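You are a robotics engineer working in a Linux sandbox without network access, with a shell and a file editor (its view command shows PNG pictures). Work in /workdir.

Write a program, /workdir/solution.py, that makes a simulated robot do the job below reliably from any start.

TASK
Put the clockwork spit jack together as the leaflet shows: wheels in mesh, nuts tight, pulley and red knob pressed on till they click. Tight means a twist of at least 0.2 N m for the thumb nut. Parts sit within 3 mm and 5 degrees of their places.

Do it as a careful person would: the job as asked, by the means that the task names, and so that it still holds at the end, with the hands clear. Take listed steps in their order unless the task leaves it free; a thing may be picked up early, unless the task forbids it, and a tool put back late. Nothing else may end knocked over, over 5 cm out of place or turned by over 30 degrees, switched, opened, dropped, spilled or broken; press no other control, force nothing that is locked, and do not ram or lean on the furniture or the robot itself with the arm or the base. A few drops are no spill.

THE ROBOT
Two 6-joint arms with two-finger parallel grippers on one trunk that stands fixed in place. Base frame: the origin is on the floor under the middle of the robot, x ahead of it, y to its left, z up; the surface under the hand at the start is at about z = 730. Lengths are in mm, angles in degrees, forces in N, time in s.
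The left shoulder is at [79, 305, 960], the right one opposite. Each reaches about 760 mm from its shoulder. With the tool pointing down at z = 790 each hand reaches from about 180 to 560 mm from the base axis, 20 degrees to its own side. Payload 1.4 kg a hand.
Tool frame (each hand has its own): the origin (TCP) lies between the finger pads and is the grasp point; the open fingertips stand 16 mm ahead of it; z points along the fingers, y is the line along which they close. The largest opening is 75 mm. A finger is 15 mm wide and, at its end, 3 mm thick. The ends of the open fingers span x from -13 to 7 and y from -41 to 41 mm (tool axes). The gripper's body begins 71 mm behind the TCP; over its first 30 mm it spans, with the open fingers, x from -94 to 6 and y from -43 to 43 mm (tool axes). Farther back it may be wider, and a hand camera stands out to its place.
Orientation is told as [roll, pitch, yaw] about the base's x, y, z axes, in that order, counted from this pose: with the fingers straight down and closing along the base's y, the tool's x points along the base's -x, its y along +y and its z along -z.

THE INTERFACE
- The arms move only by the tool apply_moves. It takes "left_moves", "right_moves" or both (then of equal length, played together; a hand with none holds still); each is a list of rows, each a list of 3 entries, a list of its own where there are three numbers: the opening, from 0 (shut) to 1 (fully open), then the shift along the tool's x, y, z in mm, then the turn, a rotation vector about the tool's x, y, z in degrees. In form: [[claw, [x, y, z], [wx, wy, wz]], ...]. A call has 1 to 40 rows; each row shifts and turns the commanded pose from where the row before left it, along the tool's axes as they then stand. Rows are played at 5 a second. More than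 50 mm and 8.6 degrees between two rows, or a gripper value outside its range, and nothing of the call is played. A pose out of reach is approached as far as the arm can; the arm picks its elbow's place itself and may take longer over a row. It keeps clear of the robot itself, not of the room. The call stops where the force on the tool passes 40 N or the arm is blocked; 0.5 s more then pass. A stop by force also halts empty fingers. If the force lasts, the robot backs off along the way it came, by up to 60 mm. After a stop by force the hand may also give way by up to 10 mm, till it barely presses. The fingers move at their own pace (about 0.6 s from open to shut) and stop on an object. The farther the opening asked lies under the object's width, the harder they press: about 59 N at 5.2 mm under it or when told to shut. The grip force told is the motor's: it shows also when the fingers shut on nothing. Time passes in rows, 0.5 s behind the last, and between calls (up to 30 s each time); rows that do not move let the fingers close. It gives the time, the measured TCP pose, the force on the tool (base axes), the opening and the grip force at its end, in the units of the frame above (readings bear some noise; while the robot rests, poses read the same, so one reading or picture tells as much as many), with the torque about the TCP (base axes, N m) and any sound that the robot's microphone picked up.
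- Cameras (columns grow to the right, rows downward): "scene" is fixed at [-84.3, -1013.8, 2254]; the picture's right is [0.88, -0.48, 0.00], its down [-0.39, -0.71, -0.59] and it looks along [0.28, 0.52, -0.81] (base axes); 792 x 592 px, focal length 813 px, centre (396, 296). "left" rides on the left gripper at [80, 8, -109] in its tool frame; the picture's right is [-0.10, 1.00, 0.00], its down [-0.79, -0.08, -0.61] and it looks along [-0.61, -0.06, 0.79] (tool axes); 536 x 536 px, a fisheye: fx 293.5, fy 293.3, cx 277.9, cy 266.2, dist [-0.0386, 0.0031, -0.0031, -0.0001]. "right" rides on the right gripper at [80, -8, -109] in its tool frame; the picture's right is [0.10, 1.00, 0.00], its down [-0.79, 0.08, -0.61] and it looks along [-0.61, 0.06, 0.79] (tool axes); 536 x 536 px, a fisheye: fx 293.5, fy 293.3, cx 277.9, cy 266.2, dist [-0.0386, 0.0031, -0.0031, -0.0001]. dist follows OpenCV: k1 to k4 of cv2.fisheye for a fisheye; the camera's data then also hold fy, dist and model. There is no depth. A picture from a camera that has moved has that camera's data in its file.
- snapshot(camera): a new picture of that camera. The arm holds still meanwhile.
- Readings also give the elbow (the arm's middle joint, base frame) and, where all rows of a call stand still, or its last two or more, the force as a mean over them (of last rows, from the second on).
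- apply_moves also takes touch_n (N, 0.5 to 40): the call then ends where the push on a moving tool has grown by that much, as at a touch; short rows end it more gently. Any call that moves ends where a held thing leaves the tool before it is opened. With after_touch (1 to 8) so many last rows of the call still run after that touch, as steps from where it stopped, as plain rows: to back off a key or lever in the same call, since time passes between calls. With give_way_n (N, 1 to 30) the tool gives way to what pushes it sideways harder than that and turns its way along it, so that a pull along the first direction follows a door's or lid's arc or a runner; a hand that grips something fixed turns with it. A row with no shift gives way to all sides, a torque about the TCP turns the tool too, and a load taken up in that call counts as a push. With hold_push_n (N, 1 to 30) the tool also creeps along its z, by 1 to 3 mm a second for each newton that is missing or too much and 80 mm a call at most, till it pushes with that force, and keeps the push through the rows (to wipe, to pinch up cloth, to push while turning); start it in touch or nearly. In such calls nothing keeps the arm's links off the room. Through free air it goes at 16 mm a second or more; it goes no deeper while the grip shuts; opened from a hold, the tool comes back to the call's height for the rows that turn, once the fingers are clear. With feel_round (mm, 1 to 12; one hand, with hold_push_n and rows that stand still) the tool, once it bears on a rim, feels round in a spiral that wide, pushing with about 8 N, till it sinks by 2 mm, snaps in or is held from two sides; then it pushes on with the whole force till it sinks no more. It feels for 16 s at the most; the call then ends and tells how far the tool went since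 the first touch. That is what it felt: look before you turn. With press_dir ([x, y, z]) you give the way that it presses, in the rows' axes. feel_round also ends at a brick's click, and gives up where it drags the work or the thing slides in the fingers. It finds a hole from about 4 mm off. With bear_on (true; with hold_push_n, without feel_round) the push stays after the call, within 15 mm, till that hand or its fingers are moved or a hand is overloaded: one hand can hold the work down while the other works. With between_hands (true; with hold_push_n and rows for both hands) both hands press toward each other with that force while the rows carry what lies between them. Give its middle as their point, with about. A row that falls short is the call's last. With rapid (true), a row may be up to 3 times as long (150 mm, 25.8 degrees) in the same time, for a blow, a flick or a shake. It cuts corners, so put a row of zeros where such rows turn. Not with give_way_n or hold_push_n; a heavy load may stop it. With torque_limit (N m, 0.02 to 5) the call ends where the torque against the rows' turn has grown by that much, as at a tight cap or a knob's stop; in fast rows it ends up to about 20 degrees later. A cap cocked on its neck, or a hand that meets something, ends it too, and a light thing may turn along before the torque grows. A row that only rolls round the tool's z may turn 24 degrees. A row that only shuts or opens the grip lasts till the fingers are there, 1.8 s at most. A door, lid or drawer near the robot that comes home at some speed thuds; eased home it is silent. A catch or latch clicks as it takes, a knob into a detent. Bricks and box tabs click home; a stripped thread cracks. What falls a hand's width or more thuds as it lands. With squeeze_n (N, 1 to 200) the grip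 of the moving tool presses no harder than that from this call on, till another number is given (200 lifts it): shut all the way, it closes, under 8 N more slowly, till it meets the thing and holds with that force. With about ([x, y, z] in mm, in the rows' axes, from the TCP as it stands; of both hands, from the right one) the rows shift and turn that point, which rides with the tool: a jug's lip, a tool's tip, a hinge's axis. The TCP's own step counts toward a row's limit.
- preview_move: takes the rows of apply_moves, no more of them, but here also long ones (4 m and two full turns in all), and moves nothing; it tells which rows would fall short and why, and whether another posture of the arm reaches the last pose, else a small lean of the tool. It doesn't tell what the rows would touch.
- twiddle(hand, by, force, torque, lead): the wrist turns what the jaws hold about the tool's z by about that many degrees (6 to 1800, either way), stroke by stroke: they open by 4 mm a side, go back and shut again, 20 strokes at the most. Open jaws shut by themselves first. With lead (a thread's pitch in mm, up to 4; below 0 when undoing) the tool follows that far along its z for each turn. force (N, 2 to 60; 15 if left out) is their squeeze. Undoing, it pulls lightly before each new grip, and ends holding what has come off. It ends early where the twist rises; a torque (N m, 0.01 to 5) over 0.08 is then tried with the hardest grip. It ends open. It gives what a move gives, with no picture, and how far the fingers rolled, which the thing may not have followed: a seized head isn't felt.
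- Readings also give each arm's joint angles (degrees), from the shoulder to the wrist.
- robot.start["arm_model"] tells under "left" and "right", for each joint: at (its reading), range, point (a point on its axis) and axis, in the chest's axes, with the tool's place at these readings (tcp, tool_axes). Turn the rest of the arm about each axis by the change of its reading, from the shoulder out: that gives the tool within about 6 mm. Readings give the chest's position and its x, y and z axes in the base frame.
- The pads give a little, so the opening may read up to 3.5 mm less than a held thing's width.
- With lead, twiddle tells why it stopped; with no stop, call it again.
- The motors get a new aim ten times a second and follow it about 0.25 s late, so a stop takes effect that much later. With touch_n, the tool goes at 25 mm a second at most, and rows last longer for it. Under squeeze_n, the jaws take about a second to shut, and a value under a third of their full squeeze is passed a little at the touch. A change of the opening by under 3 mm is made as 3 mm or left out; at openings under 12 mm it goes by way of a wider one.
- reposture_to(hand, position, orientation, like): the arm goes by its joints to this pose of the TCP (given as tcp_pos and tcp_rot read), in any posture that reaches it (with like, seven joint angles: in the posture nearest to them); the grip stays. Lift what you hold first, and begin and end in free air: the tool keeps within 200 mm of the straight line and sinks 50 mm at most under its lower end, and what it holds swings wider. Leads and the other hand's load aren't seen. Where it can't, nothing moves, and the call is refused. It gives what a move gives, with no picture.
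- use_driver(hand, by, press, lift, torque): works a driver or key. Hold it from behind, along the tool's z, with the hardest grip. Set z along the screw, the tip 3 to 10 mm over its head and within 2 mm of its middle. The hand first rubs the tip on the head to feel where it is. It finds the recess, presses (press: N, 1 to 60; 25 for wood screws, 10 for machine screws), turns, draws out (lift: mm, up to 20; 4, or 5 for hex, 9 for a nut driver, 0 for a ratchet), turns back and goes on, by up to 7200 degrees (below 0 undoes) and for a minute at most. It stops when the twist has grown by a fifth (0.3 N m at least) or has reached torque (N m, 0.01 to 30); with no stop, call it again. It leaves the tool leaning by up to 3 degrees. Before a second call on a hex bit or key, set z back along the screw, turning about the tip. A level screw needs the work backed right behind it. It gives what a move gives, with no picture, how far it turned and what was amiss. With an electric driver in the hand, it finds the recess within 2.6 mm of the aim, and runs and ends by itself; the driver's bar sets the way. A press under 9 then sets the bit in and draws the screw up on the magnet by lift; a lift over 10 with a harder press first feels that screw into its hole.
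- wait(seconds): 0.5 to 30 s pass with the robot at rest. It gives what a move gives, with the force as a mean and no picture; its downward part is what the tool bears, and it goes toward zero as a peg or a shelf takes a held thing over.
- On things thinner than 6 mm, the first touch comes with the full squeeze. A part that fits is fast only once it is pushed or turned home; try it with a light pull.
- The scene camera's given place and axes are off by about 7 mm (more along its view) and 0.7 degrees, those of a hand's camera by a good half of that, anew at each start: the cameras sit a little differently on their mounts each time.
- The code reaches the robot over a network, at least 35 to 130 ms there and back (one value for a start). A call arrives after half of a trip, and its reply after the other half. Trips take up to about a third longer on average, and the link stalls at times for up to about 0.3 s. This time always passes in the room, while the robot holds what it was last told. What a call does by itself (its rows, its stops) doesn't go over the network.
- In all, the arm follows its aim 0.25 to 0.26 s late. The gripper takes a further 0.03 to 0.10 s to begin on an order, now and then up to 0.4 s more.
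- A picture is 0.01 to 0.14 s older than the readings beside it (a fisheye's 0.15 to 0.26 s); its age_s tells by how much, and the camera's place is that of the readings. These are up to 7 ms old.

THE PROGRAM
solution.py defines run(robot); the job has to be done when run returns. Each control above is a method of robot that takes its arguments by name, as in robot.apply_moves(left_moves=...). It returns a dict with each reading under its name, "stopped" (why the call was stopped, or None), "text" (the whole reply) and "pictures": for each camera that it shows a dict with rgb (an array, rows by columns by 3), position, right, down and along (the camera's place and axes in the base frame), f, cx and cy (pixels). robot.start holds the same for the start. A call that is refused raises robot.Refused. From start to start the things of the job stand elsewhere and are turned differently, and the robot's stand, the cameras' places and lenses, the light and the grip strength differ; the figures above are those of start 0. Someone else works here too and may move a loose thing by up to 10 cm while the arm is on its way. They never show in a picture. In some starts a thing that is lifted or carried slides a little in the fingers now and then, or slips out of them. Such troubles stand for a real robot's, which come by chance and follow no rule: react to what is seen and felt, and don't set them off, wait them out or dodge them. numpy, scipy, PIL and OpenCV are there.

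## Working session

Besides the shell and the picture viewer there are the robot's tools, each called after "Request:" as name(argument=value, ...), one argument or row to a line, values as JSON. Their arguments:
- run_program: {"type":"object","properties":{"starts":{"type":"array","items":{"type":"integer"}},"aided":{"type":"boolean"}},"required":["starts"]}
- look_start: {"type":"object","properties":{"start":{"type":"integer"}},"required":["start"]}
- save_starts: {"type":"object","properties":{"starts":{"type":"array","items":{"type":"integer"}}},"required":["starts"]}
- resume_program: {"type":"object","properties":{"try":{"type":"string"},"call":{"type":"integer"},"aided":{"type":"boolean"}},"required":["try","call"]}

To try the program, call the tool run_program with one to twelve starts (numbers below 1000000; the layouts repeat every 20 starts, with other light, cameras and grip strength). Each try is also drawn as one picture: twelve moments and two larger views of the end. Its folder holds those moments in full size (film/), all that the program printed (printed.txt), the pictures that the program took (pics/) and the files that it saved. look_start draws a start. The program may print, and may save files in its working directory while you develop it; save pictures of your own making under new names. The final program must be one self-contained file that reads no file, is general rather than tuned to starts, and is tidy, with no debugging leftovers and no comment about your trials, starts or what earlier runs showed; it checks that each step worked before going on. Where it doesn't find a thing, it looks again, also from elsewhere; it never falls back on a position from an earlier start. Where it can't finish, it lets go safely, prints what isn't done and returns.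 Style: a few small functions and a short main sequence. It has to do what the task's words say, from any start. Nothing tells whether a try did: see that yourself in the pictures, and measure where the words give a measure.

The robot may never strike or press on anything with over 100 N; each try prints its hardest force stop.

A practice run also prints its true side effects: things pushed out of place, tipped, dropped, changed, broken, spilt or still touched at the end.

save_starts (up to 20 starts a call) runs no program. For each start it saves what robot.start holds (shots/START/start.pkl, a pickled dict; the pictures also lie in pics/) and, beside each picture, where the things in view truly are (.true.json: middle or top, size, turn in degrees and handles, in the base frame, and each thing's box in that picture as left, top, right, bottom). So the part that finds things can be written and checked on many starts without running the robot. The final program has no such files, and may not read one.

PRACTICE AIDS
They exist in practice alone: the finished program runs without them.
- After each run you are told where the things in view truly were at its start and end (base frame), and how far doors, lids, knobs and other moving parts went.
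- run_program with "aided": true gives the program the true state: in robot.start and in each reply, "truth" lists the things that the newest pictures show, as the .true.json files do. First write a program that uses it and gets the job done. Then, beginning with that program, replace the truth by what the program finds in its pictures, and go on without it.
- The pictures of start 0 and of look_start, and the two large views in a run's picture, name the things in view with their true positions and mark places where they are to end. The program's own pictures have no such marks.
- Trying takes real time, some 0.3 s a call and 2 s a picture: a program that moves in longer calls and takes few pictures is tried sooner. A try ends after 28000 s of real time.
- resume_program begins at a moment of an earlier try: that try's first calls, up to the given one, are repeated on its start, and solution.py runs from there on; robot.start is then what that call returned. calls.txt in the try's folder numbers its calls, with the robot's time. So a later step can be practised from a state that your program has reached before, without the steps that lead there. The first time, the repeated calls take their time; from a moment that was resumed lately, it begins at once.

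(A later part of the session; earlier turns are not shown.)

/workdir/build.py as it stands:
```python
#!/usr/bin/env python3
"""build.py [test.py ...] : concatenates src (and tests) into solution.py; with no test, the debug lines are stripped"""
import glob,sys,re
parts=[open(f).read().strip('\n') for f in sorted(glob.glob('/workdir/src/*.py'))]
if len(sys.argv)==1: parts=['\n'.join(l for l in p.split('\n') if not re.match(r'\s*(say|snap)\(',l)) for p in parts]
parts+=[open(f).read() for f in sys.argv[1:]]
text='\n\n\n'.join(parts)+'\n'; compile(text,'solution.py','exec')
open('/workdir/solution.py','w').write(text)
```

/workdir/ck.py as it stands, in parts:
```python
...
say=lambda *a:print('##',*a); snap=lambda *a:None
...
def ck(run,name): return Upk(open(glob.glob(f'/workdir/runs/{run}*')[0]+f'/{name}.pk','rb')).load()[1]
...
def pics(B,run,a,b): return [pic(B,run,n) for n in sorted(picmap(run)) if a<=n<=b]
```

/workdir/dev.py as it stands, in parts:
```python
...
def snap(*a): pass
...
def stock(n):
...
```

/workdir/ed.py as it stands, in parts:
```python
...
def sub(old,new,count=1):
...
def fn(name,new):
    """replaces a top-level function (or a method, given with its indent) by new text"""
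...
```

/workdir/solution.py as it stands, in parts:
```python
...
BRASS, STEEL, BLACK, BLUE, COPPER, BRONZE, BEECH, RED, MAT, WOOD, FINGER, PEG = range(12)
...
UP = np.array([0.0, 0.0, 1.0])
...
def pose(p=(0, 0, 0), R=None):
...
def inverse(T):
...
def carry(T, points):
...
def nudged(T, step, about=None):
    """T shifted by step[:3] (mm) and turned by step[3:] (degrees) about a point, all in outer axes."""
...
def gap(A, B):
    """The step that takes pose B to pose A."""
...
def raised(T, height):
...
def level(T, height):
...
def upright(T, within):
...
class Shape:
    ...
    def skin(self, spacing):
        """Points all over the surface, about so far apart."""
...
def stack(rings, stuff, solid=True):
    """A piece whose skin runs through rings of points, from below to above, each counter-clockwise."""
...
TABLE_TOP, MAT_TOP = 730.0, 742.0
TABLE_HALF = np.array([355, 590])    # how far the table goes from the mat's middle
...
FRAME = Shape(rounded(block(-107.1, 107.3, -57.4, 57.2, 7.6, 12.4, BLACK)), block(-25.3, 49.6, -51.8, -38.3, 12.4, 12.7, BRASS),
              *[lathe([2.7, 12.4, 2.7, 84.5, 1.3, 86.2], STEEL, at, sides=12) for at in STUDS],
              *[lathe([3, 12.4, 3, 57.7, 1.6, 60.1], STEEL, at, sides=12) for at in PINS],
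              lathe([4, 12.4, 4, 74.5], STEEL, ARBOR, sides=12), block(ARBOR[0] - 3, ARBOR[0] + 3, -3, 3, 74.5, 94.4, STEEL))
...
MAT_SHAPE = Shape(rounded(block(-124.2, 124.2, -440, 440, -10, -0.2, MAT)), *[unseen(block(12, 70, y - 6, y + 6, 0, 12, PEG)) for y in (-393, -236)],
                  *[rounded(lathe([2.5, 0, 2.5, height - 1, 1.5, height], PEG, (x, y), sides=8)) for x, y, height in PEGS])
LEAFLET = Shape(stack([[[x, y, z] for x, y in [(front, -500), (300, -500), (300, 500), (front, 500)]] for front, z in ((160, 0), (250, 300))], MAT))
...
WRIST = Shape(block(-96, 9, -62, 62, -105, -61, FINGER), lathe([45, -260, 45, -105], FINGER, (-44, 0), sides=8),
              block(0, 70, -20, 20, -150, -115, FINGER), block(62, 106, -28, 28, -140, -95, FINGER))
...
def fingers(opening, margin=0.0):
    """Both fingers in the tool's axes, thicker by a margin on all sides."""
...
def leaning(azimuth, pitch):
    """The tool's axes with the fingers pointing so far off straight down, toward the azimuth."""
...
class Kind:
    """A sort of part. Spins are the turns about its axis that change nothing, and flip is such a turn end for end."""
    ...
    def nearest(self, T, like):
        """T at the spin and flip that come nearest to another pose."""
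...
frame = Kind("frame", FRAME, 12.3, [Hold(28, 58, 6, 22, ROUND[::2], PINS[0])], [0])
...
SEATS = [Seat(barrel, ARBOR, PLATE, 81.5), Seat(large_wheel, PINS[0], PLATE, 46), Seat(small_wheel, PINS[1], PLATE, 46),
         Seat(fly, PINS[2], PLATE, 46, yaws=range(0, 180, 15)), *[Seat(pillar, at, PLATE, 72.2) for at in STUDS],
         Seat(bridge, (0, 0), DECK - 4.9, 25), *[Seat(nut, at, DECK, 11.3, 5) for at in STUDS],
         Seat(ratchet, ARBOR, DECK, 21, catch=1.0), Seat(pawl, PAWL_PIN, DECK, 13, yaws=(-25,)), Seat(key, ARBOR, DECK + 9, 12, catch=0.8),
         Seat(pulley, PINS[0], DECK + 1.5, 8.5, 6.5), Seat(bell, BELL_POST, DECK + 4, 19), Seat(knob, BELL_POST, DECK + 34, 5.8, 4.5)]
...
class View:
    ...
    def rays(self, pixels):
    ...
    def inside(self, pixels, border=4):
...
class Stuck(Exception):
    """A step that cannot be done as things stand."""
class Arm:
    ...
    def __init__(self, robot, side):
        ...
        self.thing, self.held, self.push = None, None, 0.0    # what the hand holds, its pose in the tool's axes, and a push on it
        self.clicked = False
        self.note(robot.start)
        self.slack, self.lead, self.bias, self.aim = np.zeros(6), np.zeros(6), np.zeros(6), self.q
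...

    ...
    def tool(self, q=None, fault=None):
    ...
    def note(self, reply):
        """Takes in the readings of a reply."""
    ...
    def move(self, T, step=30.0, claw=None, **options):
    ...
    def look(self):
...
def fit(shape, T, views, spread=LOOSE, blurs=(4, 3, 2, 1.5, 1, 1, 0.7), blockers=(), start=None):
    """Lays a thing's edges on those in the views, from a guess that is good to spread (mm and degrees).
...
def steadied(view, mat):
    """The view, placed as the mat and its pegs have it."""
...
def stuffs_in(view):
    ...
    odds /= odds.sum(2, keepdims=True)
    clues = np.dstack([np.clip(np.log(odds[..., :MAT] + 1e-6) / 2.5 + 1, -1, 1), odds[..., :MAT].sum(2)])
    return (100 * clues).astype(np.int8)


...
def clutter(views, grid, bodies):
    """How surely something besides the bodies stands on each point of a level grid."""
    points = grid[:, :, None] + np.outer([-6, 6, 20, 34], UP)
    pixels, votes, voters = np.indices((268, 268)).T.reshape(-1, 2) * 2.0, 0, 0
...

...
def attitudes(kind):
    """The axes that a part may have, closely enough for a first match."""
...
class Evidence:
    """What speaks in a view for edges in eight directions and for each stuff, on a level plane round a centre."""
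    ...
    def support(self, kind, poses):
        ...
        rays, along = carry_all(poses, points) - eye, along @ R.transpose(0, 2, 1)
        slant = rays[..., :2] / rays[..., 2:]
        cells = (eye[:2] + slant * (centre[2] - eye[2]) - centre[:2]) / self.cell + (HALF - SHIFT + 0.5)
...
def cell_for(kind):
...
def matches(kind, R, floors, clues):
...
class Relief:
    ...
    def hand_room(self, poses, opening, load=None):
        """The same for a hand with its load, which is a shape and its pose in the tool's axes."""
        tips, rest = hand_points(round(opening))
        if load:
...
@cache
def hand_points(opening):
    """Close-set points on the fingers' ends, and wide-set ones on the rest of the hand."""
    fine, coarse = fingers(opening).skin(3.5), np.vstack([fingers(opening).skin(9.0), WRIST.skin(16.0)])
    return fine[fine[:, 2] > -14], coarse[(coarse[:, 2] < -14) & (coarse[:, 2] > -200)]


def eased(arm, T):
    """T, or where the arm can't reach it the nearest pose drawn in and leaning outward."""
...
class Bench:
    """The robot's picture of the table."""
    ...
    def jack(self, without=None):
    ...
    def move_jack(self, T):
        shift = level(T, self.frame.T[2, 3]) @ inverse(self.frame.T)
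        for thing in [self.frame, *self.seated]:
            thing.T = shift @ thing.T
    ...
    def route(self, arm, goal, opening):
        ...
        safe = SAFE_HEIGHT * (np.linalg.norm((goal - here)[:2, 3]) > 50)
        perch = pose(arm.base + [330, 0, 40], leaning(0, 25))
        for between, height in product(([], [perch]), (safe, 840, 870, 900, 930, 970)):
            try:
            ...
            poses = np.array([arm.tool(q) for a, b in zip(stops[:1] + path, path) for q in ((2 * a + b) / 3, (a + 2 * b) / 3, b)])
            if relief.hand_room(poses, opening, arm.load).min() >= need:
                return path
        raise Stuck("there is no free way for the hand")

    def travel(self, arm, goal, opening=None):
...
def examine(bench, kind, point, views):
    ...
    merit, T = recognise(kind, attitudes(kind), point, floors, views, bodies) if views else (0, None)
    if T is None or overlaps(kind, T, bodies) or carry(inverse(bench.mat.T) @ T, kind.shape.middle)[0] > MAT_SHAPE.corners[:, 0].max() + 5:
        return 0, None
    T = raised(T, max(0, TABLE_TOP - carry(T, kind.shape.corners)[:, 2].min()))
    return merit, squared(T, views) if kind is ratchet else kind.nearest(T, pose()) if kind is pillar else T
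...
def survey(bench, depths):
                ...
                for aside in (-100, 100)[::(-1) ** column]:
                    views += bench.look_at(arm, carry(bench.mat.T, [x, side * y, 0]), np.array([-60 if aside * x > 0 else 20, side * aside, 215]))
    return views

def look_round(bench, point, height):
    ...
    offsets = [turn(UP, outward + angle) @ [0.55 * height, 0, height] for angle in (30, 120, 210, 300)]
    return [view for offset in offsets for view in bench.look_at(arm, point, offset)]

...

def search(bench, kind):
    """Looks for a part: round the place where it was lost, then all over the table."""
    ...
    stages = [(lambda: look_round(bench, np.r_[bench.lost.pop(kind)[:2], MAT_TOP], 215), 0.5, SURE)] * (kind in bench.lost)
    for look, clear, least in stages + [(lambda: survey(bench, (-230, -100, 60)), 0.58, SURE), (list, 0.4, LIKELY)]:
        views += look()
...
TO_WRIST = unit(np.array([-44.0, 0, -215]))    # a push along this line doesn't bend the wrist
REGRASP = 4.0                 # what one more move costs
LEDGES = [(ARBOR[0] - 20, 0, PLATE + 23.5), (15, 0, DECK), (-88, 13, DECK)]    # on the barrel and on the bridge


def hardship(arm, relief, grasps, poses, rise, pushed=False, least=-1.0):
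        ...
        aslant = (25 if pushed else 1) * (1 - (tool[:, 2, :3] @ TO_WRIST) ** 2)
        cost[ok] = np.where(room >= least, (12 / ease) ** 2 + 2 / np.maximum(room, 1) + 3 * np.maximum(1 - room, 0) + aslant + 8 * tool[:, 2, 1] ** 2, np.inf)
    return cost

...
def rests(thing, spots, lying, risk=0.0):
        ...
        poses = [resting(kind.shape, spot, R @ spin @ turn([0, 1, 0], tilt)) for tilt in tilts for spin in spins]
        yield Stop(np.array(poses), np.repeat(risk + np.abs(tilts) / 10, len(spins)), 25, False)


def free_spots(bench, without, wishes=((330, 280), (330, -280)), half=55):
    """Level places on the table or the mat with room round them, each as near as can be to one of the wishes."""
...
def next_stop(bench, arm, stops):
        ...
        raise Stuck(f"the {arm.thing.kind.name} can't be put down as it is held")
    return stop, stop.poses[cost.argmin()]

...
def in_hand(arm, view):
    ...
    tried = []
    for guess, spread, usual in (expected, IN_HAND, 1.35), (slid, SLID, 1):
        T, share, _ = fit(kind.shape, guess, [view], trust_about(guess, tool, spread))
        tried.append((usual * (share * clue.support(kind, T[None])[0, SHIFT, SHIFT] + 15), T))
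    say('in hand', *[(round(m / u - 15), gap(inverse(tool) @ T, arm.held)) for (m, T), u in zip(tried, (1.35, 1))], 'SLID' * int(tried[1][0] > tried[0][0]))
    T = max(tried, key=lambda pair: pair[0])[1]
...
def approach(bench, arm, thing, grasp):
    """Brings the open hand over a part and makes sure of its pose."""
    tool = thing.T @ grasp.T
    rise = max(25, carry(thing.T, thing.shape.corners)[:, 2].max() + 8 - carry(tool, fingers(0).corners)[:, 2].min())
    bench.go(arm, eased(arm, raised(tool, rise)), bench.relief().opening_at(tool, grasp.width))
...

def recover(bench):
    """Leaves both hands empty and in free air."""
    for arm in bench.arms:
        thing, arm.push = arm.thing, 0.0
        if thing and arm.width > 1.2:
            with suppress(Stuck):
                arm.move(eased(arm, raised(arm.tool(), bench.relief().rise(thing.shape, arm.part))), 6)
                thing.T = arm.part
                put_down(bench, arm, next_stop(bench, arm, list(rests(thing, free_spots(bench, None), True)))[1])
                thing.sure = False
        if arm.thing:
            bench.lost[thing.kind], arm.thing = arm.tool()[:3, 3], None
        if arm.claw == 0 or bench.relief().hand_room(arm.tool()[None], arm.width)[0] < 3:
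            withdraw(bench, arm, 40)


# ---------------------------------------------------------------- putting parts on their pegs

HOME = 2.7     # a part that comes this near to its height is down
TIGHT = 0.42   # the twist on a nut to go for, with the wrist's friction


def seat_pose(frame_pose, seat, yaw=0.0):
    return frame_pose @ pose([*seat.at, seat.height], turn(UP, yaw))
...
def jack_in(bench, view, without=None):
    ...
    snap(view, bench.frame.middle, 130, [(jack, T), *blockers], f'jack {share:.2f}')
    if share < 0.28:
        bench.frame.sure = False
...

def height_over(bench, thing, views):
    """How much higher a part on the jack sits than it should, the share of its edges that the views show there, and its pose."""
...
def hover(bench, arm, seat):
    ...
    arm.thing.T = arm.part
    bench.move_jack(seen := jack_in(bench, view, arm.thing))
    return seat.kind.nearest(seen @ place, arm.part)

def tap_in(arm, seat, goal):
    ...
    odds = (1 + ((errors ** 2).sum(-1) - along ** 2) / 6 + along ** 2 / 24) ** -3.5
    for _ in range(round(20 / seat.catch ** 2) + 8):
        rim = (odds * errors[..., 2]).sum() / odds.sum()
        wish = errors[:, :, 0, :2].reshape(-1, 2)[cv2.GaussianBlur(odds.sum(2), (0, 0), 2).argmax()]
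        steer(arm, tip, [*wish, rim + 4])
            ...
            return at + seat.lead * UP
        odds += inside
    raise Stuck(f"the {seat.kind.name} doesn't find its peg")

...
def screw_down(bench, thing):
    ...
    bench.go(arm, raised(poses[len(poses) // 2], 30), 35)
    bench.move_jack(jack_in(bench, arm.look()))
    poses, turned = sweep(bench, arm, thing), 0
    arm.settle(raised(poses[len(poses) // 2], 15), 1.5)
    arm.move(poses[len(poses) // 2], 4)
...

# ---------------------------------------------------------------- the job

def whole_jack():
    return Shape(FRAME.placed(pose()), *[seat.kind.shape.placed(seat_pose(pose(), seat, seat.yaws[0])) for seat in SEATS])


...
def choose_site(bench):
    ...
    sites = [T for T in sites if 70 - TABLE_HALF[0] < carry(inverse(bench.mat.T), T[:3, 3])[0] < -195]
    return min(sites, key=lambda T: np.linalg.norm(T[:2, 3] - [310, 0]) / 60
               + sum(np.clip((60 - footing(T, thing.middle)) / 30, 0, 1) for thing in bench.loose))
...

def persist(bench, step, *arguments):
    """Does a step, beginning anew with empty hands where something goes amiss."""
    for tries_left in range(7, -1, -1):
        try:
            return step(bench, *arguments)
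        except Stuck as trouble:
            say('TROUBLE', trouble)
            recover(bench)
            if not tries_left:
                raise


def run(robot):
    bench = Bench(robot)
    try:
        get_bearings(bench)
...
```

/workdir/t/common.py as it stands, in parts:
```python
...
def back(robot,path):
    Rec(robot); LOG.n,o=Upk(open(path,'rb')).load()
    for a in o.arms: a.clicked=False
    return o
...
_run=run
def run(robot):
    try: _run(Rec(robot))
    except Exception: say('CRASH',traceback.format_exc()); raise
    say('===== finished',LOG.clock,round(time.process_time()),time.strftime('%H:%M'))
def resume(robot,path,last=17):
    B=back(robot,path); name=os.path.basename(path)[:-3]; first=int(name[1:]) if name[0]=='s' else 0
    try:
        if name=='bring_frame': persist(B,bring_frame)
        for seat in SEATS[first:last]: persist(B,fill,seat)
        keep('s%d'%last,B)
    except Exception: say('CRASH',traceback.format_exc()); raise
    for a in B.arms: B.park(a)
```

```bash
cd /workdir && cat > _e.py <<'E'
from ed import *
# steel mirrors the table
sub('''    clues = np.dstack([np.clip(np.log(odds[..., :MAT] + 1e-6)''','''    parts = odds[..., :MAT].sum(2)
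    odds[..., STEEL] += 0.06 * odds[..., [WOOD, BEECH, BRONZE]].sum(2)    # it may mirror the table
    clues = np.dstack([np.clip(np.log(odds[..., :MAT] + 1e-6)''')
sub('''/ 2.5 + 1, -1, 1), odds[..., :MAT].sum(2)])''','''/ 2.5 + 1, -1, 1), parts])''')
sub('np.outer([-6, 6, 20, 34], UP)','np.outer([-6, 6, 20, 34, 44], UP)')
sub('slant = rays[..., :2] / rays[..., 2:]','slant = rays[..., :2] / (rays[..., 2:] + 1e-6)')
sub('''    if T is None or overlaps(kind, T, bodies) or carry(inverse(bench.mat.T) @ T, kind.shape.middle)[0] > MAT_SHAPE.corners[:, 0].max() + 5:
        return 0, None
''','''    if T is None or overlaps(kind, T, bodies + [(MAT_SHAPE, raised(bench.mat.T, -2)), (LEAFLET, bench.mat.T)]):
        return 0, None
''')
sub('''    return [view for offset in offsets for view in bench.look_at(arm, point, offset)]''','''    return [steadied(view, bench.mat) for offset in offsets for view in bench.look_at(arm, point, offset)]''')
sub('''                    views += bench.look_at(arm, carry(bench.mat.T, [x, side * y, 0]), np.array([-60 if aside * x > 0 else 20, side * aside, 215]))
    return views''','''                    views += bench.look_at(arm, carry(bench.mat.T, [x, side * y, 0]), np.array([-60 if aside * x > 0 else 20, side * aside, 215]))
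    return views''')
sub('''(lambda: survey(bench, (-230, -100, 60)), 0.58, SURE)''','''(lambda: [steadied(view, bench.mat) for view in survey(bench, (-230, -100, 60))], 0.58, SURE)''')
# slid parts
sub('(expected, IN_HAND, 1.35)','(expected, IN_HAND, 1.8)')
sub('zip(tried, (1.35, 1))','zip(tried, (1.8, 1))')
# hand hull
fn('hand_points','''
def hand_points(opening):
    """Close-set points on the fingers' ends, and wide-set ones on the rest of the hand."""
    backs = [np.linspace([-26, side * (opening / 2 + 4), -12.6], [-92, side * (opening / 2 + 12), -62], 10) for side in (1, -1)]
    fine, coarse = fingers(opening).skin(3.5), np.vstack([fingers(opening).skin(9.0), WRIST.skin(16.0), *backs])
    return fine[fine[:, 2] > -14], coarse[(coarse[:, 2] < -14) & (coarse[:, 2] > -200)]
''')
# routes
sub('''        perch = pose(arm.base + [330, 0, 40], leaning(0, 25))
''','''        perch, best = pose(arm.base + [330, 0, 40], leaning(0, 25)), (min(need, 2), None)
''')
sub('''            if relief.hand_room(poses, opening, arm.load).min() >= need:
                return path
        raise Stuck("there is no free way for the hand")
''','''            room = relief.hand_room(poses, opening, arm.load).min()
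            if room >= need:
                return path
            best = max(best, (room, path), key=lambda pair: pair[0])
        if best[1] is None:
            raise Stuck("there is no free way for the hand")
        return best[1]
''')
# shunned poses
sub('''        self.clicked = False
        self.note(robot.start)''','''        self.clicked, self.wish, self.shunned = False, None, []    # wish is the tool's pose that a step is after; those that failed are shunned
        self.note(robot.start)''')
sub('''aslant + 8 * tool[:, 2, 1] ** 2, np.inf)
    return cost''','''aslant + 8 * tool[:, 2, 1] ** 2, np.inf)
    return cost + sum(REGRASP * (np.linalg.norm((tools - T) * [1, 1, 1, 0.02], axis=(2, 3)) < 0.7) for T in arm.shunned)''')
sub('''    tool = thing.T @ grasp.T
    rise = max(25''','''    tool = arm.wish = thing.T @ grasp.T
    rise = max(25''')
sub('''    return stop, stop.poses[cost.argmin()]''','''    arm.wish = stop.poses[cost.argmin()] @ grasp.T
    return stop, stop.poses[cost.argmin()]''')
# spots
fn('free_spots','''
def free_spots(bench, without, half=55):
    """Level places with room round them, handy for either arm: on the mat, where parts show best, and on the table."""
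    top = bench.relief(without).tops[0].reshape(Relief.SIZE)[::3, ::3]
    places = np.dstack([np.stack(np.indices(top.shape), -1) * 3.0 + Relief.LOW, top])
    on_table = (np.abs(carry(inverse(bench.mat.T), places)[..., :2]) < TABLE_HALF - half - 20).all(-1)
    window = cv2.getStructuringElement(cv2.MORPH_ELLIPSE, (2 * (half // 3) + 1,) * 2)
    free = on_table & (cv2.dilate(top, window) - cv2.erode(top, window) < 1) & (np.linalg.norm(places[..., :2] - SITE, axis=2) > 230)
    floors = [places[free & (np.abs(top - height) < 1)] for height in (MAT_TOP, TABLE_TOP)]
    return [floor[np.linalg.norm((floor[:, :2] - [330, y]) * [1, 0.6], axis=1).argmin()] for floor in floors if len(floor) for y in (280, -280)]
''')
sub('np.repeat(risk + np.abs(tilts) / 10, len(spins))','np.repeat(risk + (spot[2] < MAT_TOP - 1) + np.abs(tilts) / 10, len(spins))')
sub('''REGRASP = 4.0                 # what one more move costs
''','''REGRASP = 4.0    # what one more move costs
SITE = np.array([310, 0])    # where both hands work with ease
''')
sub('np.linalg.norm(T[:2, 3] - [310, 0]) / 60','np.linalg.norm(T[:2, 3] - SITE) / 60')
# taps
sub('''    for _ in range(round(20 / seat.catch ** 2) + 8):
''','''    aside = 0.0
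    for _ in range(round(20 / seat.catch ** 2) + 8):
''')
sub('''cv2.GaussianBlur(odds.sum(2), (0, 0), 2).argmax()]''','''cv2.GaussianBlur(odds.sum(2), (0, 0), 2).argmax()] + aside''')
sub('''        odds += inside
''','''        aside = 2.5 * (inside.sum() > 0.5 * odds.sum() and not aside)    # where it may be in, a tap beside the hole tells the tip's height
        odds += inside
''')
# the frame moved
sub('''def search(bench, kind):''','''def find_jack(bench):
    """Looks for the frame, with all that sits on it, round the place where it last was."""
    kind, middle = Kind("jack", bench.jack(), frame.weight, [], [0]), bench.frame.middle
    views, tried = look_round(bench, middle, 260), []
    for x, y in product(range(-110, 111, 55), repeat=2):
        clues = [Evidence(view, middle + [x, y, 0], (), cell_for(kind)) for view in views]
        poses, scores = matches(kind, attitudes(kind), (MAT_TOP, TABLE_TOP), clues)
        tried.append((scores[0], poses[0]))
    fits = [fit(kind.shape, T, views, np.array([6, 6, 6, 3, 3, 4]), (6, 4, 3, 2, 1.5, 1, 1)) for _, T in sorted(tried, key=lambda pair: -pair[0])[:5]]
    T, share, _ = max(fits, key=lambda found: found[1])
    say('find jack', [round(f[1], 2) for f in fits], gap(T, bench.frame.T))
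    snap(views[0], carry(T, FRAME.middle), 140, [(kind.shape, T)], f'refound {share:.2f}')
    if share < 0.3:
        raise Stuck("the frame is nowhere to be seen")
    bench.move_jack(level(T, min(MAT_TOP, TABLE_TOP, key=lambda floor: abs(floor - T[2, 3]))) if upright(T, 2) else T)
    bench.frame.sure = True


def search(bench, kind):''')
sub('''        shift = level(T, self.frame.T[2, 3]) @ inverse(self.frame.T)
''','''        shift = T @ inverse(self.frame.T)
''')
sub('''def height_over(''','''def follow_jack(bench, view, without=None):
    """Takes over where a view shows the jack to stand, but not how high or aslant; gives the pose as seen."""
    seen = jack_in(bench, view, without)
    bench.move_jack(nudged(bench.frame.T, gap(seen, bench.frame.T) * [1, 1, 0, 0, 0, 1]))
    return seen


def height_over(''')
sub('''    bench.move_jack(seen := jack_in(bench, view, arm.thing))
    return seat.kind.nearest(seen @ place, arm.part)''','''    return seat.kind.nearest(follow_jack(bench, view, arm.thing) @ place, arm.part)''')
sub('''    bench.move_jack(jack_in(bench, arm.look()))
    poses, turned''','''    follow_jack(bench, arm.look())
    poses, turned''')
sub('''        bench.move_jack(jack_in(bench, arm.look()))
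        bench.frame.sure = True
''','''        follow_jack(bench, arm.look())
''')
sub('if share < 0.28:','if share < 0.32:')
fn('recover','''
def recover(bench):
    """After a mishap: leaves both hands empty and in free air, and makes sure of the frame."""
    for arm in bench.arms:
        thing, arm.push = arm.thing, 0.0
        arm.shunned, arm.wish = arm.shunned + [arm.wish] * (arm.wish is not None), None
        if thing and arm.width > 1.2:
            with suppress(Stuck):
                arm.move(eased(arm, raised(arm.tool(), bench.relief().rise(thing.shape, arm.part))), 6)
                thing.T = arm.part
                put_down(bench, arm, next_stop(bench, arm, list(rests(thing, free_spots(bench, None, max(55, round(thing.shape.radius))), True)))[1])
        if arm.thing is bench.frame:
            thing.T = level(arm.part, MAT_TOP)
            bench.things.append(thing)
        elif arm.thing:
            bench.lost[thing.kind] = arm.tool()[:3, 3]
        if thing:
            thing.sure, arm.thing = False, None
        if arm.claw == 0 or bench.relief().hand_room(arm.tool()[None], arm.width)[0] < 3:
            withdraw(bench, arm, 40)
    if not bench.frame.sure:
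        find_jack(bench)
''')
fn('persist','''
def persist(bench, step, *arguments):
    """Does a step, beginning anew with empty hands where something goes amiss."""
    for arm in bench.arms:
        arm.wish, arm.shunned = None, []
    for tries in range(TRIES):
        try:
            if tries:
                recover(bench)
            return step(bench, *arguments)
        except Stuck as trouble:
            say('TROUBLE', trouble)
            if tries == TRIES - 1:
                raise
''')
sub('''# ---------------------------------------------------------------- the job
''','''# ---------------------------------------------------------------- the job

TRIES = 12    # for each step

''')
fn('run','''
def run(robot):
    bench = Bench(robot)
    try:
        get_bearings(bench)
        persist(bench, bring_frame)
        for seat in SEATS:
            persist(bench, fill, seat)
    except (Stuck, robot.Refused) as trouble:
        print(f"Not done, as {trouble}:", ", ".join(seat.kind.name for seat in SEATS if seat not in [thing.seat for thing in bench.seated]))
        with suppress(Stuck):
            recover(bench)
    for arm in bench.arms:
        with suppress(Stuck):
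            bench.park(arm)
''')
E
python3 _e.py && sed -i 's/for a in o.arms: a.clicked=False/for a in o.arms: a.clicked=False; a.wish=None; a.shunned=[]/' t/common.py && sed -i 's/^def ck(run,name): return \(.*\)$/def ck(run,name):\n    B=\1\n    for a in B.arms: a.wish=None; a.shunned=[]\n    return B/' ck.py && python3 build.py t/common.py && grep -n "^TRIES" -B3 -A4 solution.py
export OMP_NUM_THREADS=1 OPENBLAS_NUM_THREADS=1; cat > _s.py <<'E'
from ck import *
import dev
# find_jack offline on look_round views of earlier runs
for run,name,a,b in (('031_start1','s1',138,146),('031_start13','s8',325,333),('031_start6','s12',802,810)):
    B=ck(run,name); V=pics(B,run,a,b)[-4:]; dev.look_round=lambda *a:V
    for d in ([70,60,0,0,0,20],[-30,-90,0,0,0,-40]):
        T0=B.frame.T; B.move_jack(nudged(T0,np.array(d,float))); t=time.time()
        try: find_jack(B)
        except Stuck as e: print(e)
        print(gap(B.frame.T,T0),round(time.time()-t)); B.move_jack(T0)
E
python3 _s.py
```

```text
1833-
1834-# ---------------------------------------------------------------- the job
1835-
1836:TRIES = 12    # for each step
1837-
1838-
1839-def whole_jack():
1840-    return Shape(FRAME.placed(pose()), *[seat.kind.shape.placed(seat_pose(pose(), seat, seat.yaws[0])) for seat in SEATS])
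## find jack [np.float64(0.48), np.float64(0.48), np.float64(0.13), np.float64(0.15), np.float64(0.12)] [-72.2  -59.91   3.46  -0.43   0.05 -20.17]
[-2.2   0.09  0.    0.    0.   -0.17] 2
## find jack [np.float64(0.49), np.float64(0.45), np.float64(0.46), np.float64(0.48), np.float64(0.11)] [27.8  90.14  3.45 -0.4   0.3  39.82]
[-2.2   0.14  0.    0.    0.   -0.18] 2
## find jack [np.float64(0.55), np.float64(0.55), np.float64(0.32), np.float64(0.34), np.float64(0.32)] [-71.13 -60.12   2.44  -0.15  -0.15 -19.98]
[-1.13 -0.12  0.    0.    0.    0.02] 6
## find jack [np.float64(0.55), np.float64(0.55), np.float64(0.55), np.float64(0.55), np.float64(0.24)] [28.87 89.88  2.45 -0.22 -0.05 40.02]
[-1.13 -0.12  0.    0.    0.    0.02] 5
## find jack [np.float64(0.5), np.float64(0.49), np.float64(0.15), np.float64(0.18), np.float64(0.2)] [-71.35 -59.48   0.03   0.06   0.31 -19.91]
[-1.35  0.52  0.    0.    0.    0.09] 7
## find jack [np.float64(0.5), np.float64(0.5), np.float64(0.5), np.float64(0.5), np.float64(0.2)] [28.65 90.55  0.1   0.24  0.23 40.09]
[-1.35  0.55  0.    0.    0.    0.09] 7
```

```bash
cd /workdir && sed -n '/^def cached/,/^def stock/p' dev.py; cat > ghost.py <<'E'
"""true and ghost merits on the stored surveys, with and without a per-view refit"""
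from dev import *
import dev
old=dev.recognise
def new(kind, R, centre, floors, views, blockers):
    m,T=old(kind,R,centre,floors,views,blockers)
    if T is None: return m,T
    ms=[]
    for v in views:
        T1,share,_=fit(kind.shape,T,[v],np.array([0.7,0.7,0.3,0.1,0.1,0.1]),(1.5,1,1),blockers)
        ms.append(share*Evidence(v,centre,blockers,cell_for(kind)).support(kind,T1[None])[0,SHIFT,SHIFT])
    dev.LAST=(m,np.mean(ms)*(1.15 if upright(T,1) else 1)); return m,T
dev.recognise=new
for n in map(int,sys.argv[1:]):
    B,V,th=stock(n); tr=[]; gh=[]
    for t in B.loose:
        if t.kind is bridge: continue
        B.things.remove(t); m,T=examine(B,t.kind,t.middle,V); B.things.append(t)
        tr.append((round(m),round(dev.LAST[1]),t.kind.name,T is not None and round(t.kind.apart(T,t.T)[0])))
    Bench.missing=property(lambda s:[k for k in dict.fromkeys(x.kind for x in SEATS) if k is not bridge])
    for r,k,p in sorted(guesses_from(B,V,0.4),key=lambda g:-g[0])[:14]:
        m,T=examine(B,k,p,V)
        if T is not None: gh.append((round(m),round(dev.LAST[1]),k.name,*np.round(carry(inverse(B.mat.T)@T,k.shape.middle)).astype(int).tolist()))
    print(n,'TRUE',sorted(tr)[:3],'GHOST',sorted(gh)[::-1][:2],flush=True)
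E
export OMP_NUM_THREADS=1 OPENBLAS_NUM_THREADS=1; nohup nice sh -c 'for n in 0 1 2 3 4 5 6 7 8 9 10 11 12 13 14 15 16 17 18 19; do python3 ghost.py $n; done' > v/ghost.txt 2>&1 &
```

```text
def cached(n,redo=False):
    """views calibrated on frame and mat; truth in the calibrated world"""
    f=f'/workdir/v/C{n}.pkl'
    if redo or not os.path.exists(f):
        st,log,A,fr=calib2(rundir(n)); V=[l['v'] for l in log if l['tag']!='claw']; mat=Thing(MAT_SHAPE,find_mat(V,fr.T[:3,3])[0])
        for it in range(2):
            m=calibrate(list(A.values()),sightings_of(fr,[v for v in V if np.linalg.norm(v.eye-fr.middle)<400])+sightings_of(mat,V,[fr.body]))
            for l in log: A[l['side']].own(l['v'],l['q'],l['width'])
        print(n,len(m),np.percentile(m,[25,50,75,90]),flush=True)
        pickle.dump(({k:(a.fault,a.mount_seen) for k,a in A.items()},fr.T,mat.T),open(f,'wb'))
    st,log,A=load2(rundir(n)); F,frT,matT=pickle.load(open(f,'rb'))
    for k,a in A.items(): a.fault,a.mount_seen=F[k]
    V=[A[l['side']].own(l['v'],l['q'],l['width']) for l in log if l['tag']!='claw']; th=truth_of(st,log)
    t=[t for t in th if 'frame' in t['name']][0]; R=matT[:3,:3]; W=pose(frT[:3,3]-R@[*t['centre'][:2],742],R); W[2,3]=0
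    for t in th: t['c']=carry(W,t['centre']); t['kind']=NAMES[t['name']]; t['yaw']+=heading(W[:3,0])
    return A,V,frT,matT,th
def scene(n):
    A,V,F,M,th=cached(n)
    for v,T in zip(V,pickle.load(open(f'/workdir/v/T{n}.pkl','rb'))): v.T=T
    return A,V,F,M,th
def say(*a): pass
def snap(*a): pass
def bench_of(n):
    A,V,F,M,th=scene(n); B=Bench.__new__(Bench); B.arms=list(A.values()); B.mat=Thing(MAT_SHAPE,M); B.frame=Thing(FRAME,F,frame); B.known=(None,None); B.lost={}
    B.things=[B.frame,Thing(BRIDGE,pickle.load(open(f'/workdir/v/P{n}.pkl','rb'))[1],bridge)]
    for a in B.arms: a.white=white_of([v for v in V if v.arm is a][-6:],B.mat)
    return B,V,th
K={k.name:k for k in NAMES.values()}
def stock(n):
```

Request:
run_program(
  starts=[0,2,3,4,5,8],
  aided=true,
)

```text
start 0: the program ran to its end; ended at 4329 s after 1491 calls; force stops 0; side effects: none; picture: runs/032_start0/film.png
truly, at the start (base frame, mm): jack frame middle [506.0, -123.0, 790.0], turned -90.0 degrees; spring barrel middle [534.0, 59.0, 769.0], turned 95.0 degrees; large wheel middle [504.0, 150.0, 777.0], turned 170.0 degrees; small wheel middle [356.0, 267.0, 757.0], turned 138.0 degrees; fan fly middle [454.0, 313.0, 769.0], turned -59.0 degrees; steel pillar middle [509.0, 269.0, 770.0], turned 65.0 degrees; steel pillar middle [563.0, 271.0, 770.0], turned -155.0 degrees; steel pillar middle [336.0, 195.0, 737.0], turned -91.0 degrees; brass bridge middle [534.0, -449.0, 776.0], turned -90.0 degrees; ratchet middle [365.0, 27.0, 745.0], turned -48.0 degrees; steel pawl middle [442.0, 158.0, 746.0], turned -13.0 degrees; winding key middle [413.0, -364.0, 763.0], turned -173.0 degrees; bronze bell middle [466.0, -293.0, 757.0], turned -90.0 degrees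; thumb nut middle [378.0, -236.0, 749.0], turned -47.0 degrees; thumb nut middle [384.0, -552.0, 749.0], turned -147.0 degrees; thumb nut middle [394.0, -105.0, 749.0], turned 161.0 degrees
truly, at the end (base frame, mm): jack frame middle [335.0, -24.0, 778.0], turned -121.0 degrees; spring barrel middle [362.0, 21.0, 771.0], turned -4.0 degrees; large wheel middle [349.0, -17.0, 779.0], turned 79.0 degrees; small wheel middle [319.0, -36.0, 770.0], turned 1.0 degrees; fan fly middle [315.0, -67.0, 771.0], turned -105.0 degrees; steel pillar middle [346.0, 73.0, 771.0], turned -45.0 degrees; steel pillar middle [288.0, -100.0, 771.0], turned 112.0 degrees; steel pillar middle [415.0, 31.0, 771.0], turned 156.0 degrees; brass bridge middle [334.0, -25.0, 821.0], turned -122.0 degrees; ratchet middle [450.0, -499.0, 746.0], turned -157.0 degrees; steel pawl middle [534.0, 147.0, 746.0], turned -19.0 degrees; winding key middle [445.0, -368.0, 763.0], turned -179.0 degrees; bronze bell middle [506.0, -304.0, 757.0], turned -97.0 degrees; thumb nut middle [346.0, 72.0, 811.0], turned -77.0 degrees; thumb nut middle [389.0, -209.0, 737.0], turned -113.0 degrees; thumb nut middle [415.0, 31.0, 811.0], turned 65.0 degrees
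Not done, as a thumb nut is nowhere to be seen: thumb nut, ratchet, pawl, key, pulley, bell, red knob

start 2: the program ran to its end; ended at 4224 s after 1350 calls; force stops 0; side effects: none; picture: runs/032_start2/film.png
truly, at the start (base frame, mm): jack frame middle [556.0, 27.0, 790.0], turned -90.0 degrees; spring barrel middle [616.0, 216.0, 769.0], turned -46.0 degrees; large wheel middle [519.0, 297.0, 777.0], turned -90.0 degrees; small wheel middle [420.0, 345.0, 769.0], turned -72.0 degrees; fan fly middle [461.0, 243.0, 769.0], turned -71.0 degrees; steel pillar middle [456.0, 93.0, 770.0], turned -90.0 degrees; steel pillar middle [609.0, 309.0, 770.0], turned -137.0 degrees; steel pillar middle [385.0, 248.0, 737.0], turned 93.0 degrees; brass bridge middle [584.0, -299.0, 776.0], turned -90.0 degrees; ratchet middle [422.0, 462.0, 746.0], turned 139.0 degrees; steel pawl middle [426.0, 61.0, 746.0], turned 9.0 degrees; winding key middle [467.0, -297.0, 763.0], turned -143.0 degrees; bronze bell middle [516.0, -143.0, 757.0], turned -90.0 degrees; thumb nut middle [407.0, 1.0, 740.0], turned 162.0 degrees; thumb nut middle [411.0, -421.0, 740.0], turned 48.0 degrees; thumb nut middle [444.0, -196.0, 751.0], turned 160.0 degrees
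truly, at the end (base frame, mm): jack frame middle [297.0, 5.0, 778.0], turned -91.0 degrees; spring barrel middle [298.0, 58.0, 771.0], turned -138.0 degrees; large wheel middle [306.0, 19.0, 779.0], turned 174.0 degrees; small wheel middle [290.0, -13.0, 770.0], turned -76.0 degrees; fan fly middle [302.0, -42.0, 771.0], turned -46.0 degrees; steel pillar middle [338.0, 93.0, 771.0], turned -70.0 degrees; steel pillar middle [296.0, -84.0, 771.0], turned 112.0 degrees; steel pillar middle [258.0, 94.0, 771.0], turned 61.0 degrees; brass bridge middle [297.0, 4.0, 824.0], turned -91.0 degrees; ratchet middle [422.0, 462.0, 746.0], turned 139.0 degrees; steel pawl middle [426.0, 61.0, 746.0], turned 9.0 degrees; winding key middle [467.0, -297.0, 763.0], turned -143.0 degrees; bronze bell middle [516.0, -143.0, 757.0], turned -90.0 degrees; thumb nut middle [407.0, 1.0, 740.0], turned 162.0 degrees; thumb nut middle [411.0, -421.0, 740.0], turned 48.0 degrees; thumb nut middle [444.0, -196.0, 751.0], turned 160.0 degrees
Not done, as a bridge is nowhere to be seen: bridge, thumb nut, thumb nut, thumb nut, ratchet, pawl, key, pulley, bell, red knob

start 3: the program ran to its end; ended at 5533 s after 3408 calls; force stops 0; side effects: none; picture: runs/032_start3/film.png
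truly, at the start (base frame, mm): jack frame middle [506.0, -23.0, 790.0], turned -90.0 degrees; spring barrel middle [519.0, 151.0, 769.0], turned 139.0 degrees; large wheel middle [443.0, 257.0, 777.0], turned -45.0 degrees; small wheel middle [444.0, 337.0, 769.0], turned -180.0 degrees; fan fly middle [542.0, 409.0, 769.0], turned -144.0 degrees; steel pillar middle [519.0, 352.0, 770.0], turned -171.0 degrees; steel pillar middle [563.0, 225.0, 770.0], turned 158.0 degrees; steel pillar middle [326.0, 278.0, 737.0], turned -88.0 degrees; brass bridge middle [534.0, -349.0, 776.0], turned -90.0 degrees; ratchet middle [356.0, 337.0, 741.0], turned -74.0 degrees; steel pawl middle [385.0, 407.0, 746.0], turned -30.0 degrees; winding key middle [379.0, -233.0, 763.0], turned -82.0 degrees; bronze bell middle [389.0, -47.0, 757.0], turned 131.0 degrees; thumb nut middle [455.0, -371.0, 749.0], turned -10.0 degrees; thumb nut middle [380.0, 52.0, 749.0], turned 75.0 degrees; thumb nut middle [453.0, -499.0, 737.0], turned -103.0 degrees
truly, at the end (base frame, mm): jack frame middle [289.0, -7.0, 778.0], turned -91.0 degrees; spring barrel middle [290.0, 46.0, 771.0], turned 108.0 degrees; large wheel middle [298.0, 6.0, 779.0], turned -101.0 degrees; small wheel middle [282.0, -25.0, 770.0], turned 73.0 degrees; fan fly middle [293.0, -53.0, 771.0], turned 143.0 degrees; steel pillar middle [288.0, -97.0, 771.0], turned 119.0 degrees; steel pillar middle [250.0, 82.0, 771.0], turned 78.0 degrees; steel pillar middle [330.0, 81.0, 771.0], turned 117.0 degrees; brass bridge middle [289.0, -8.0, 821.0], turned -91.0 degrees; ratchet middle [356.0, 337.0, 741.0], turned -74.0 degrees; steel pawl middle [385.0, 407.0, 746.0], turned -30.0 degrees; winding key middle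 [379.0, -233.0, 763.0], turned -82.0 degrees; bronze bell middle [389.0, -47.0, 757.0], turned 131.0 degrees; thumb nut middle [250.0, 81.0, 811.0], turned 32.0 degrees; thumb nut middle [330.0, 81.0, 811.0], turned 14.0 degrees; thumb nut middle [293.0, -154.0, 737.0], turned 15.0 degrees
Not done, as the fingers missed the nut: ratchet, pawl, key, pulley, bell, red knob

start 4: the program ran to its end; ended at 4171 s after 1404 calls; force stops 0; side effects: none; picture: runs/032_start4/film.png
truly, at the start (base frame, mm): jack frame middle [606.0, -73.0, 790.0], turned -90.0 degrees; spring barrel middle [629.0, 107.0, 769.0], turned 107.0 degrees; large wheel middle [569.0, 197.0, 777.0], turned -90.0 degrees; small wheel middle [564.0, 279.0, 769.0], turned -90.0 degrees; fan fly middle [472.0, 405.0, 739.0], turned 177.0 degrees; steel pillar middle [434.0, 45.0, 737.0], turned -92.0 degrees; steel pillar middle [633.0, 302.0, 770.0], turned 62.0 degrees; steel pillar middle [427.0, 284.0, 737.0], turned -89.0 degrees; brass bridge middle [634.0, -399.0, 776.0], turned -90.0 degrees; ratchet middle [491.0, 112.0, 746.0], turned -154.0 degrees; steel pawl middle [479.0, 301.0, 746.0], turned 157.0 degrees; winding key middle [508.0, -495.0, 763.0], turned -109.0 degrees; bronze bell middle [456.0, -49.0, 753.0], turned 115.0 degrees; thumb nut middle [543.0, -223.0, 749.0], turned 105.0 degrees; thumb nut middle [474.0, -131.0, 749.0], turned -5.0 degrees; thumb nut middle [520.0, -359.0, 749.0], turned -37.0 degrees
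truly, at the end (base frame, mm): jack frame middle [312.0, -1.0, 778.0], turned -90.0 degrees; spring barrel middle [312.0, 52.0, 771.0], turned 16.0 degrees; large wheel middle [321.0, 12.0, 779.0], turned 149.0 degrees; small wheel middle [305.0, -19.0, 770.0], turned 148.0 degrees; fan fly middle [317.0, -48.0, 771.0], turned 14.0 degrees; steel pillar middle [271.0, 86.0, 771.0], turned -96.0 degrees; steel pillar middle [313.0, -91.0, 771.0], turned -16.0 degrees; steel pillar middle [351.0, 87.0, 771.0], turned -36.0 degrees; brass bridge middle [321.0, 5.0, 836.0], turned -111.0 degrees; ratchet middle [491.0, 112.0, 746.0], turned -153.0 degrees; steel pawl middle [479.0, 301.0, 746.0], turned 157.0 degrees; winding key middle [508.0, -495.0, 763.0], turned -109.0 degrees; bronze bell middle [456.0, -49.0, 753.0], turned 115.0 degrees; thumb nut middle [543.0, -223.0, 749.0], turned 105.0 degrees; thumb nut middle [474.0, -131.0, 749.0], turned -5.0 degrees; thumb nut middle [520.0, -359.0, 749.0], turned -37.0 degrees
Not done, as a bridge is nowhere to be seen: bridge, thumb nut, thumb nut, thumb nut, ratchet, pawl, key, pulley, bell, red knob

start 5: the program ran to its end; ended at 4147 s after 1989 calls; force stops 1, the hardest at 40 N; side effects: none; picture: runs/032_start5/film.png
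truly, at the start (base frame, mm): jack frame middle [556.0, -23.0, 790.0], turned -90.0 degrees; spring barrel middle [539.0, 155.0, 769.0], turned -90.0 degrees; large wheel middle [599.0, 447.0, 758.0], turned -15.0 degrees; small wheel middle [606.0, 341.0, 769.0], turned 89.0 degrees; fan fly middle [631.0, 274.0, 769.0], turned -4.0 degrees; steel pillar middle [422.0, 382.0, 770.0], turned -6.0 degrees; steel pillar middle [522.0, 236.0, 770.0], turned 27.0 degrees; steel pillar middle [455.0, 61.0, 770.0], turned 148.0 degrees; brass bridge middle [584.0, -349.0, 776.0], turned -90.0 degrees; ratchet middle [412.0, 134.0, 743.0], turned -47.0 degrees; steel pawl middle [614.0, 219.0, 746.0], turned -86.0 degrees; winding key middle [482.0, -480.0, 751.0], turned 170.0 degrees; bronze bell middle [433.0, -94.0, 757.0], turned -165.0 degrees; thumb nut middle [402.0, 39.0, 743.0], turned 91.0 degrees; thumb nut middle [487.0, -259.0, 749.0], turned 100.0 degrees; thumb nut middle [479.0, -436.0, 749.0], turned 64.0 degrees
truly, at the end (base frame, mm): jack frame middle [280.0, 6.0, 778.0], turned -88.0 degrees; spring barrel middle [279.0, 59.0, 771.0], turned -118.0 degrees; large wheel middle [289.0, 19.0, 779.0], turned -50.0 degrees; small wheel middle [274.0, -12.0, 770.0], turned -25.0 degrees; steel pillar middle [237.0, 93.0, 771.0], turned -55.0 degrees; steel pillar middle [317.0, 95.0, 771.0], turned 128.0 degrees; brass bridge middle [280.0, 5.0, 821.0], turned -88.0 degrees; ratchet middle [278.0, 59.0, 808.0], turned -87.0 degrees; steel pawl middle [266.0, 79.0, 808.0], turned -113.0 degrees; winding key middle [278.0, 59.0, 834.0], turned -84.0 degrees; bronze bell middle [433.0, -94.0, 757.0], turned -165.0 degrees; thumb nut middle [317.0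, 95.0, 811.0], turned -75.0 degrees; thumb nut middle [237.0, 93.0, 811.0], turned 140.0 degrees; thumb nut middle [283.0, -84.0, 811.0], turned 149.0 degrees; boxwood pulley middle [505.0, -266.0, 748.0], turned 99.0 degrees; bell knob middle [477.0, -394.0, 750.0], turned -136.0 degrees
Not done, as the frame isn't where it was: pulley, bell, red knob

start 8: the program ran to its end; ended at 3781 s after 1265 calls; force stops 0; side effects: none; picture: runs/032_start8/film.png
truly, at the start (base frame, mm): jack frame middle [556.0, -123.0, 790.0], turned -90.0 degrees; spring barrel middle [564.0, 95.0, 769.0], turned 131.0 degrees; large wheel middle [433.0, 272.0, 777.0], turned -33.0 degrees; small wheel middle [514.0, 229.0, 769.0], turned -90.0 degrees; fan fly middle [557.0, 283.0, 769.0], turned 161.0 degrees; steel pillar middle [581.0, 237.0, 770.0], turned 89.0 degrees; steel pillar middle [510.0, 309.0, 770.0], turned -89.0 degrees; steel pillar middle [624.0, 185.0, 770.0], turned 170.0 degrees; brass bridge middle [584.0, -449.0, 776.0], turned -90.0 degrees; ratchet middle [432.0, 129.0, 746.0], turned -145.0 degrees; steel pawl middle [429.0, -213.0, 746.0], turned -47.0 degrees; winding key middle [447.0, -452.0, 763.0], turned -16.0 degrees; bronze bell middle [440.0, -41.0, 757.0], turned 43.0 degrees; thumb nut middle [486.0, -288.0, 749.0], turned 13.0 degrees; thumb nut middle [424.0, -299.0, 749.0], turned 52.0 degrees; thumb nut middle [404.0, -356.0, 737.0], turned -3.0 degrees
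truly, at the end (base frame, mm): jack frame middle [301.0, 7.0, 778.0], turned -85.0 degrees; spring barrel middle [296.0, 59.0, 771.0], turned 91.0 degrees; large wheel middle [309.0, 21.0, 779.0], turned -94.0 degrees; small wheel middle [296.0, -12.0, 770.0], turned -169.0 degrees; fan fly middle [310.0, -39.0, 771.0], turned 125.0 degrees; steel pillar middle [253.0, 91.0, 771.0], turned -12.0 degrees; steel pillar middle [332.0, 98.0, 771.0], turned -85.0 degrees; steel pillar middle [310.0, -83.0, 771.0], turned 74.0 degrees; brass bridge middle [344.0, 0.0, 818.0], turned -109.0 degrees; ratchet middle [432.0, 129.0, 746.0], turned -145.0 degrees; steel pawl middle [429.0, -213.0, 746.0], turned -47.0 degrees; winding key middle [447.0, -452.0, 763.0], turned -16.0 degrees; bronze bell middle [440.0, -41.0, 757.0], turned 43.0 degrees; thumb nut middle [486.0, -288.0, 749.0], turned 13.0 degrees; thumb nut middle [424.0, -299.0, 749.0], turned 52.0 degrees; thumb nut middle [404.0, -356.0, 737.0], turned -3.0 degrees
Not done, as a bridge is nowhere to be seen: bridge, thumb nut, thumb nut, thumb nut, ratchet, pawl, key, pulley, bell, red knob
```

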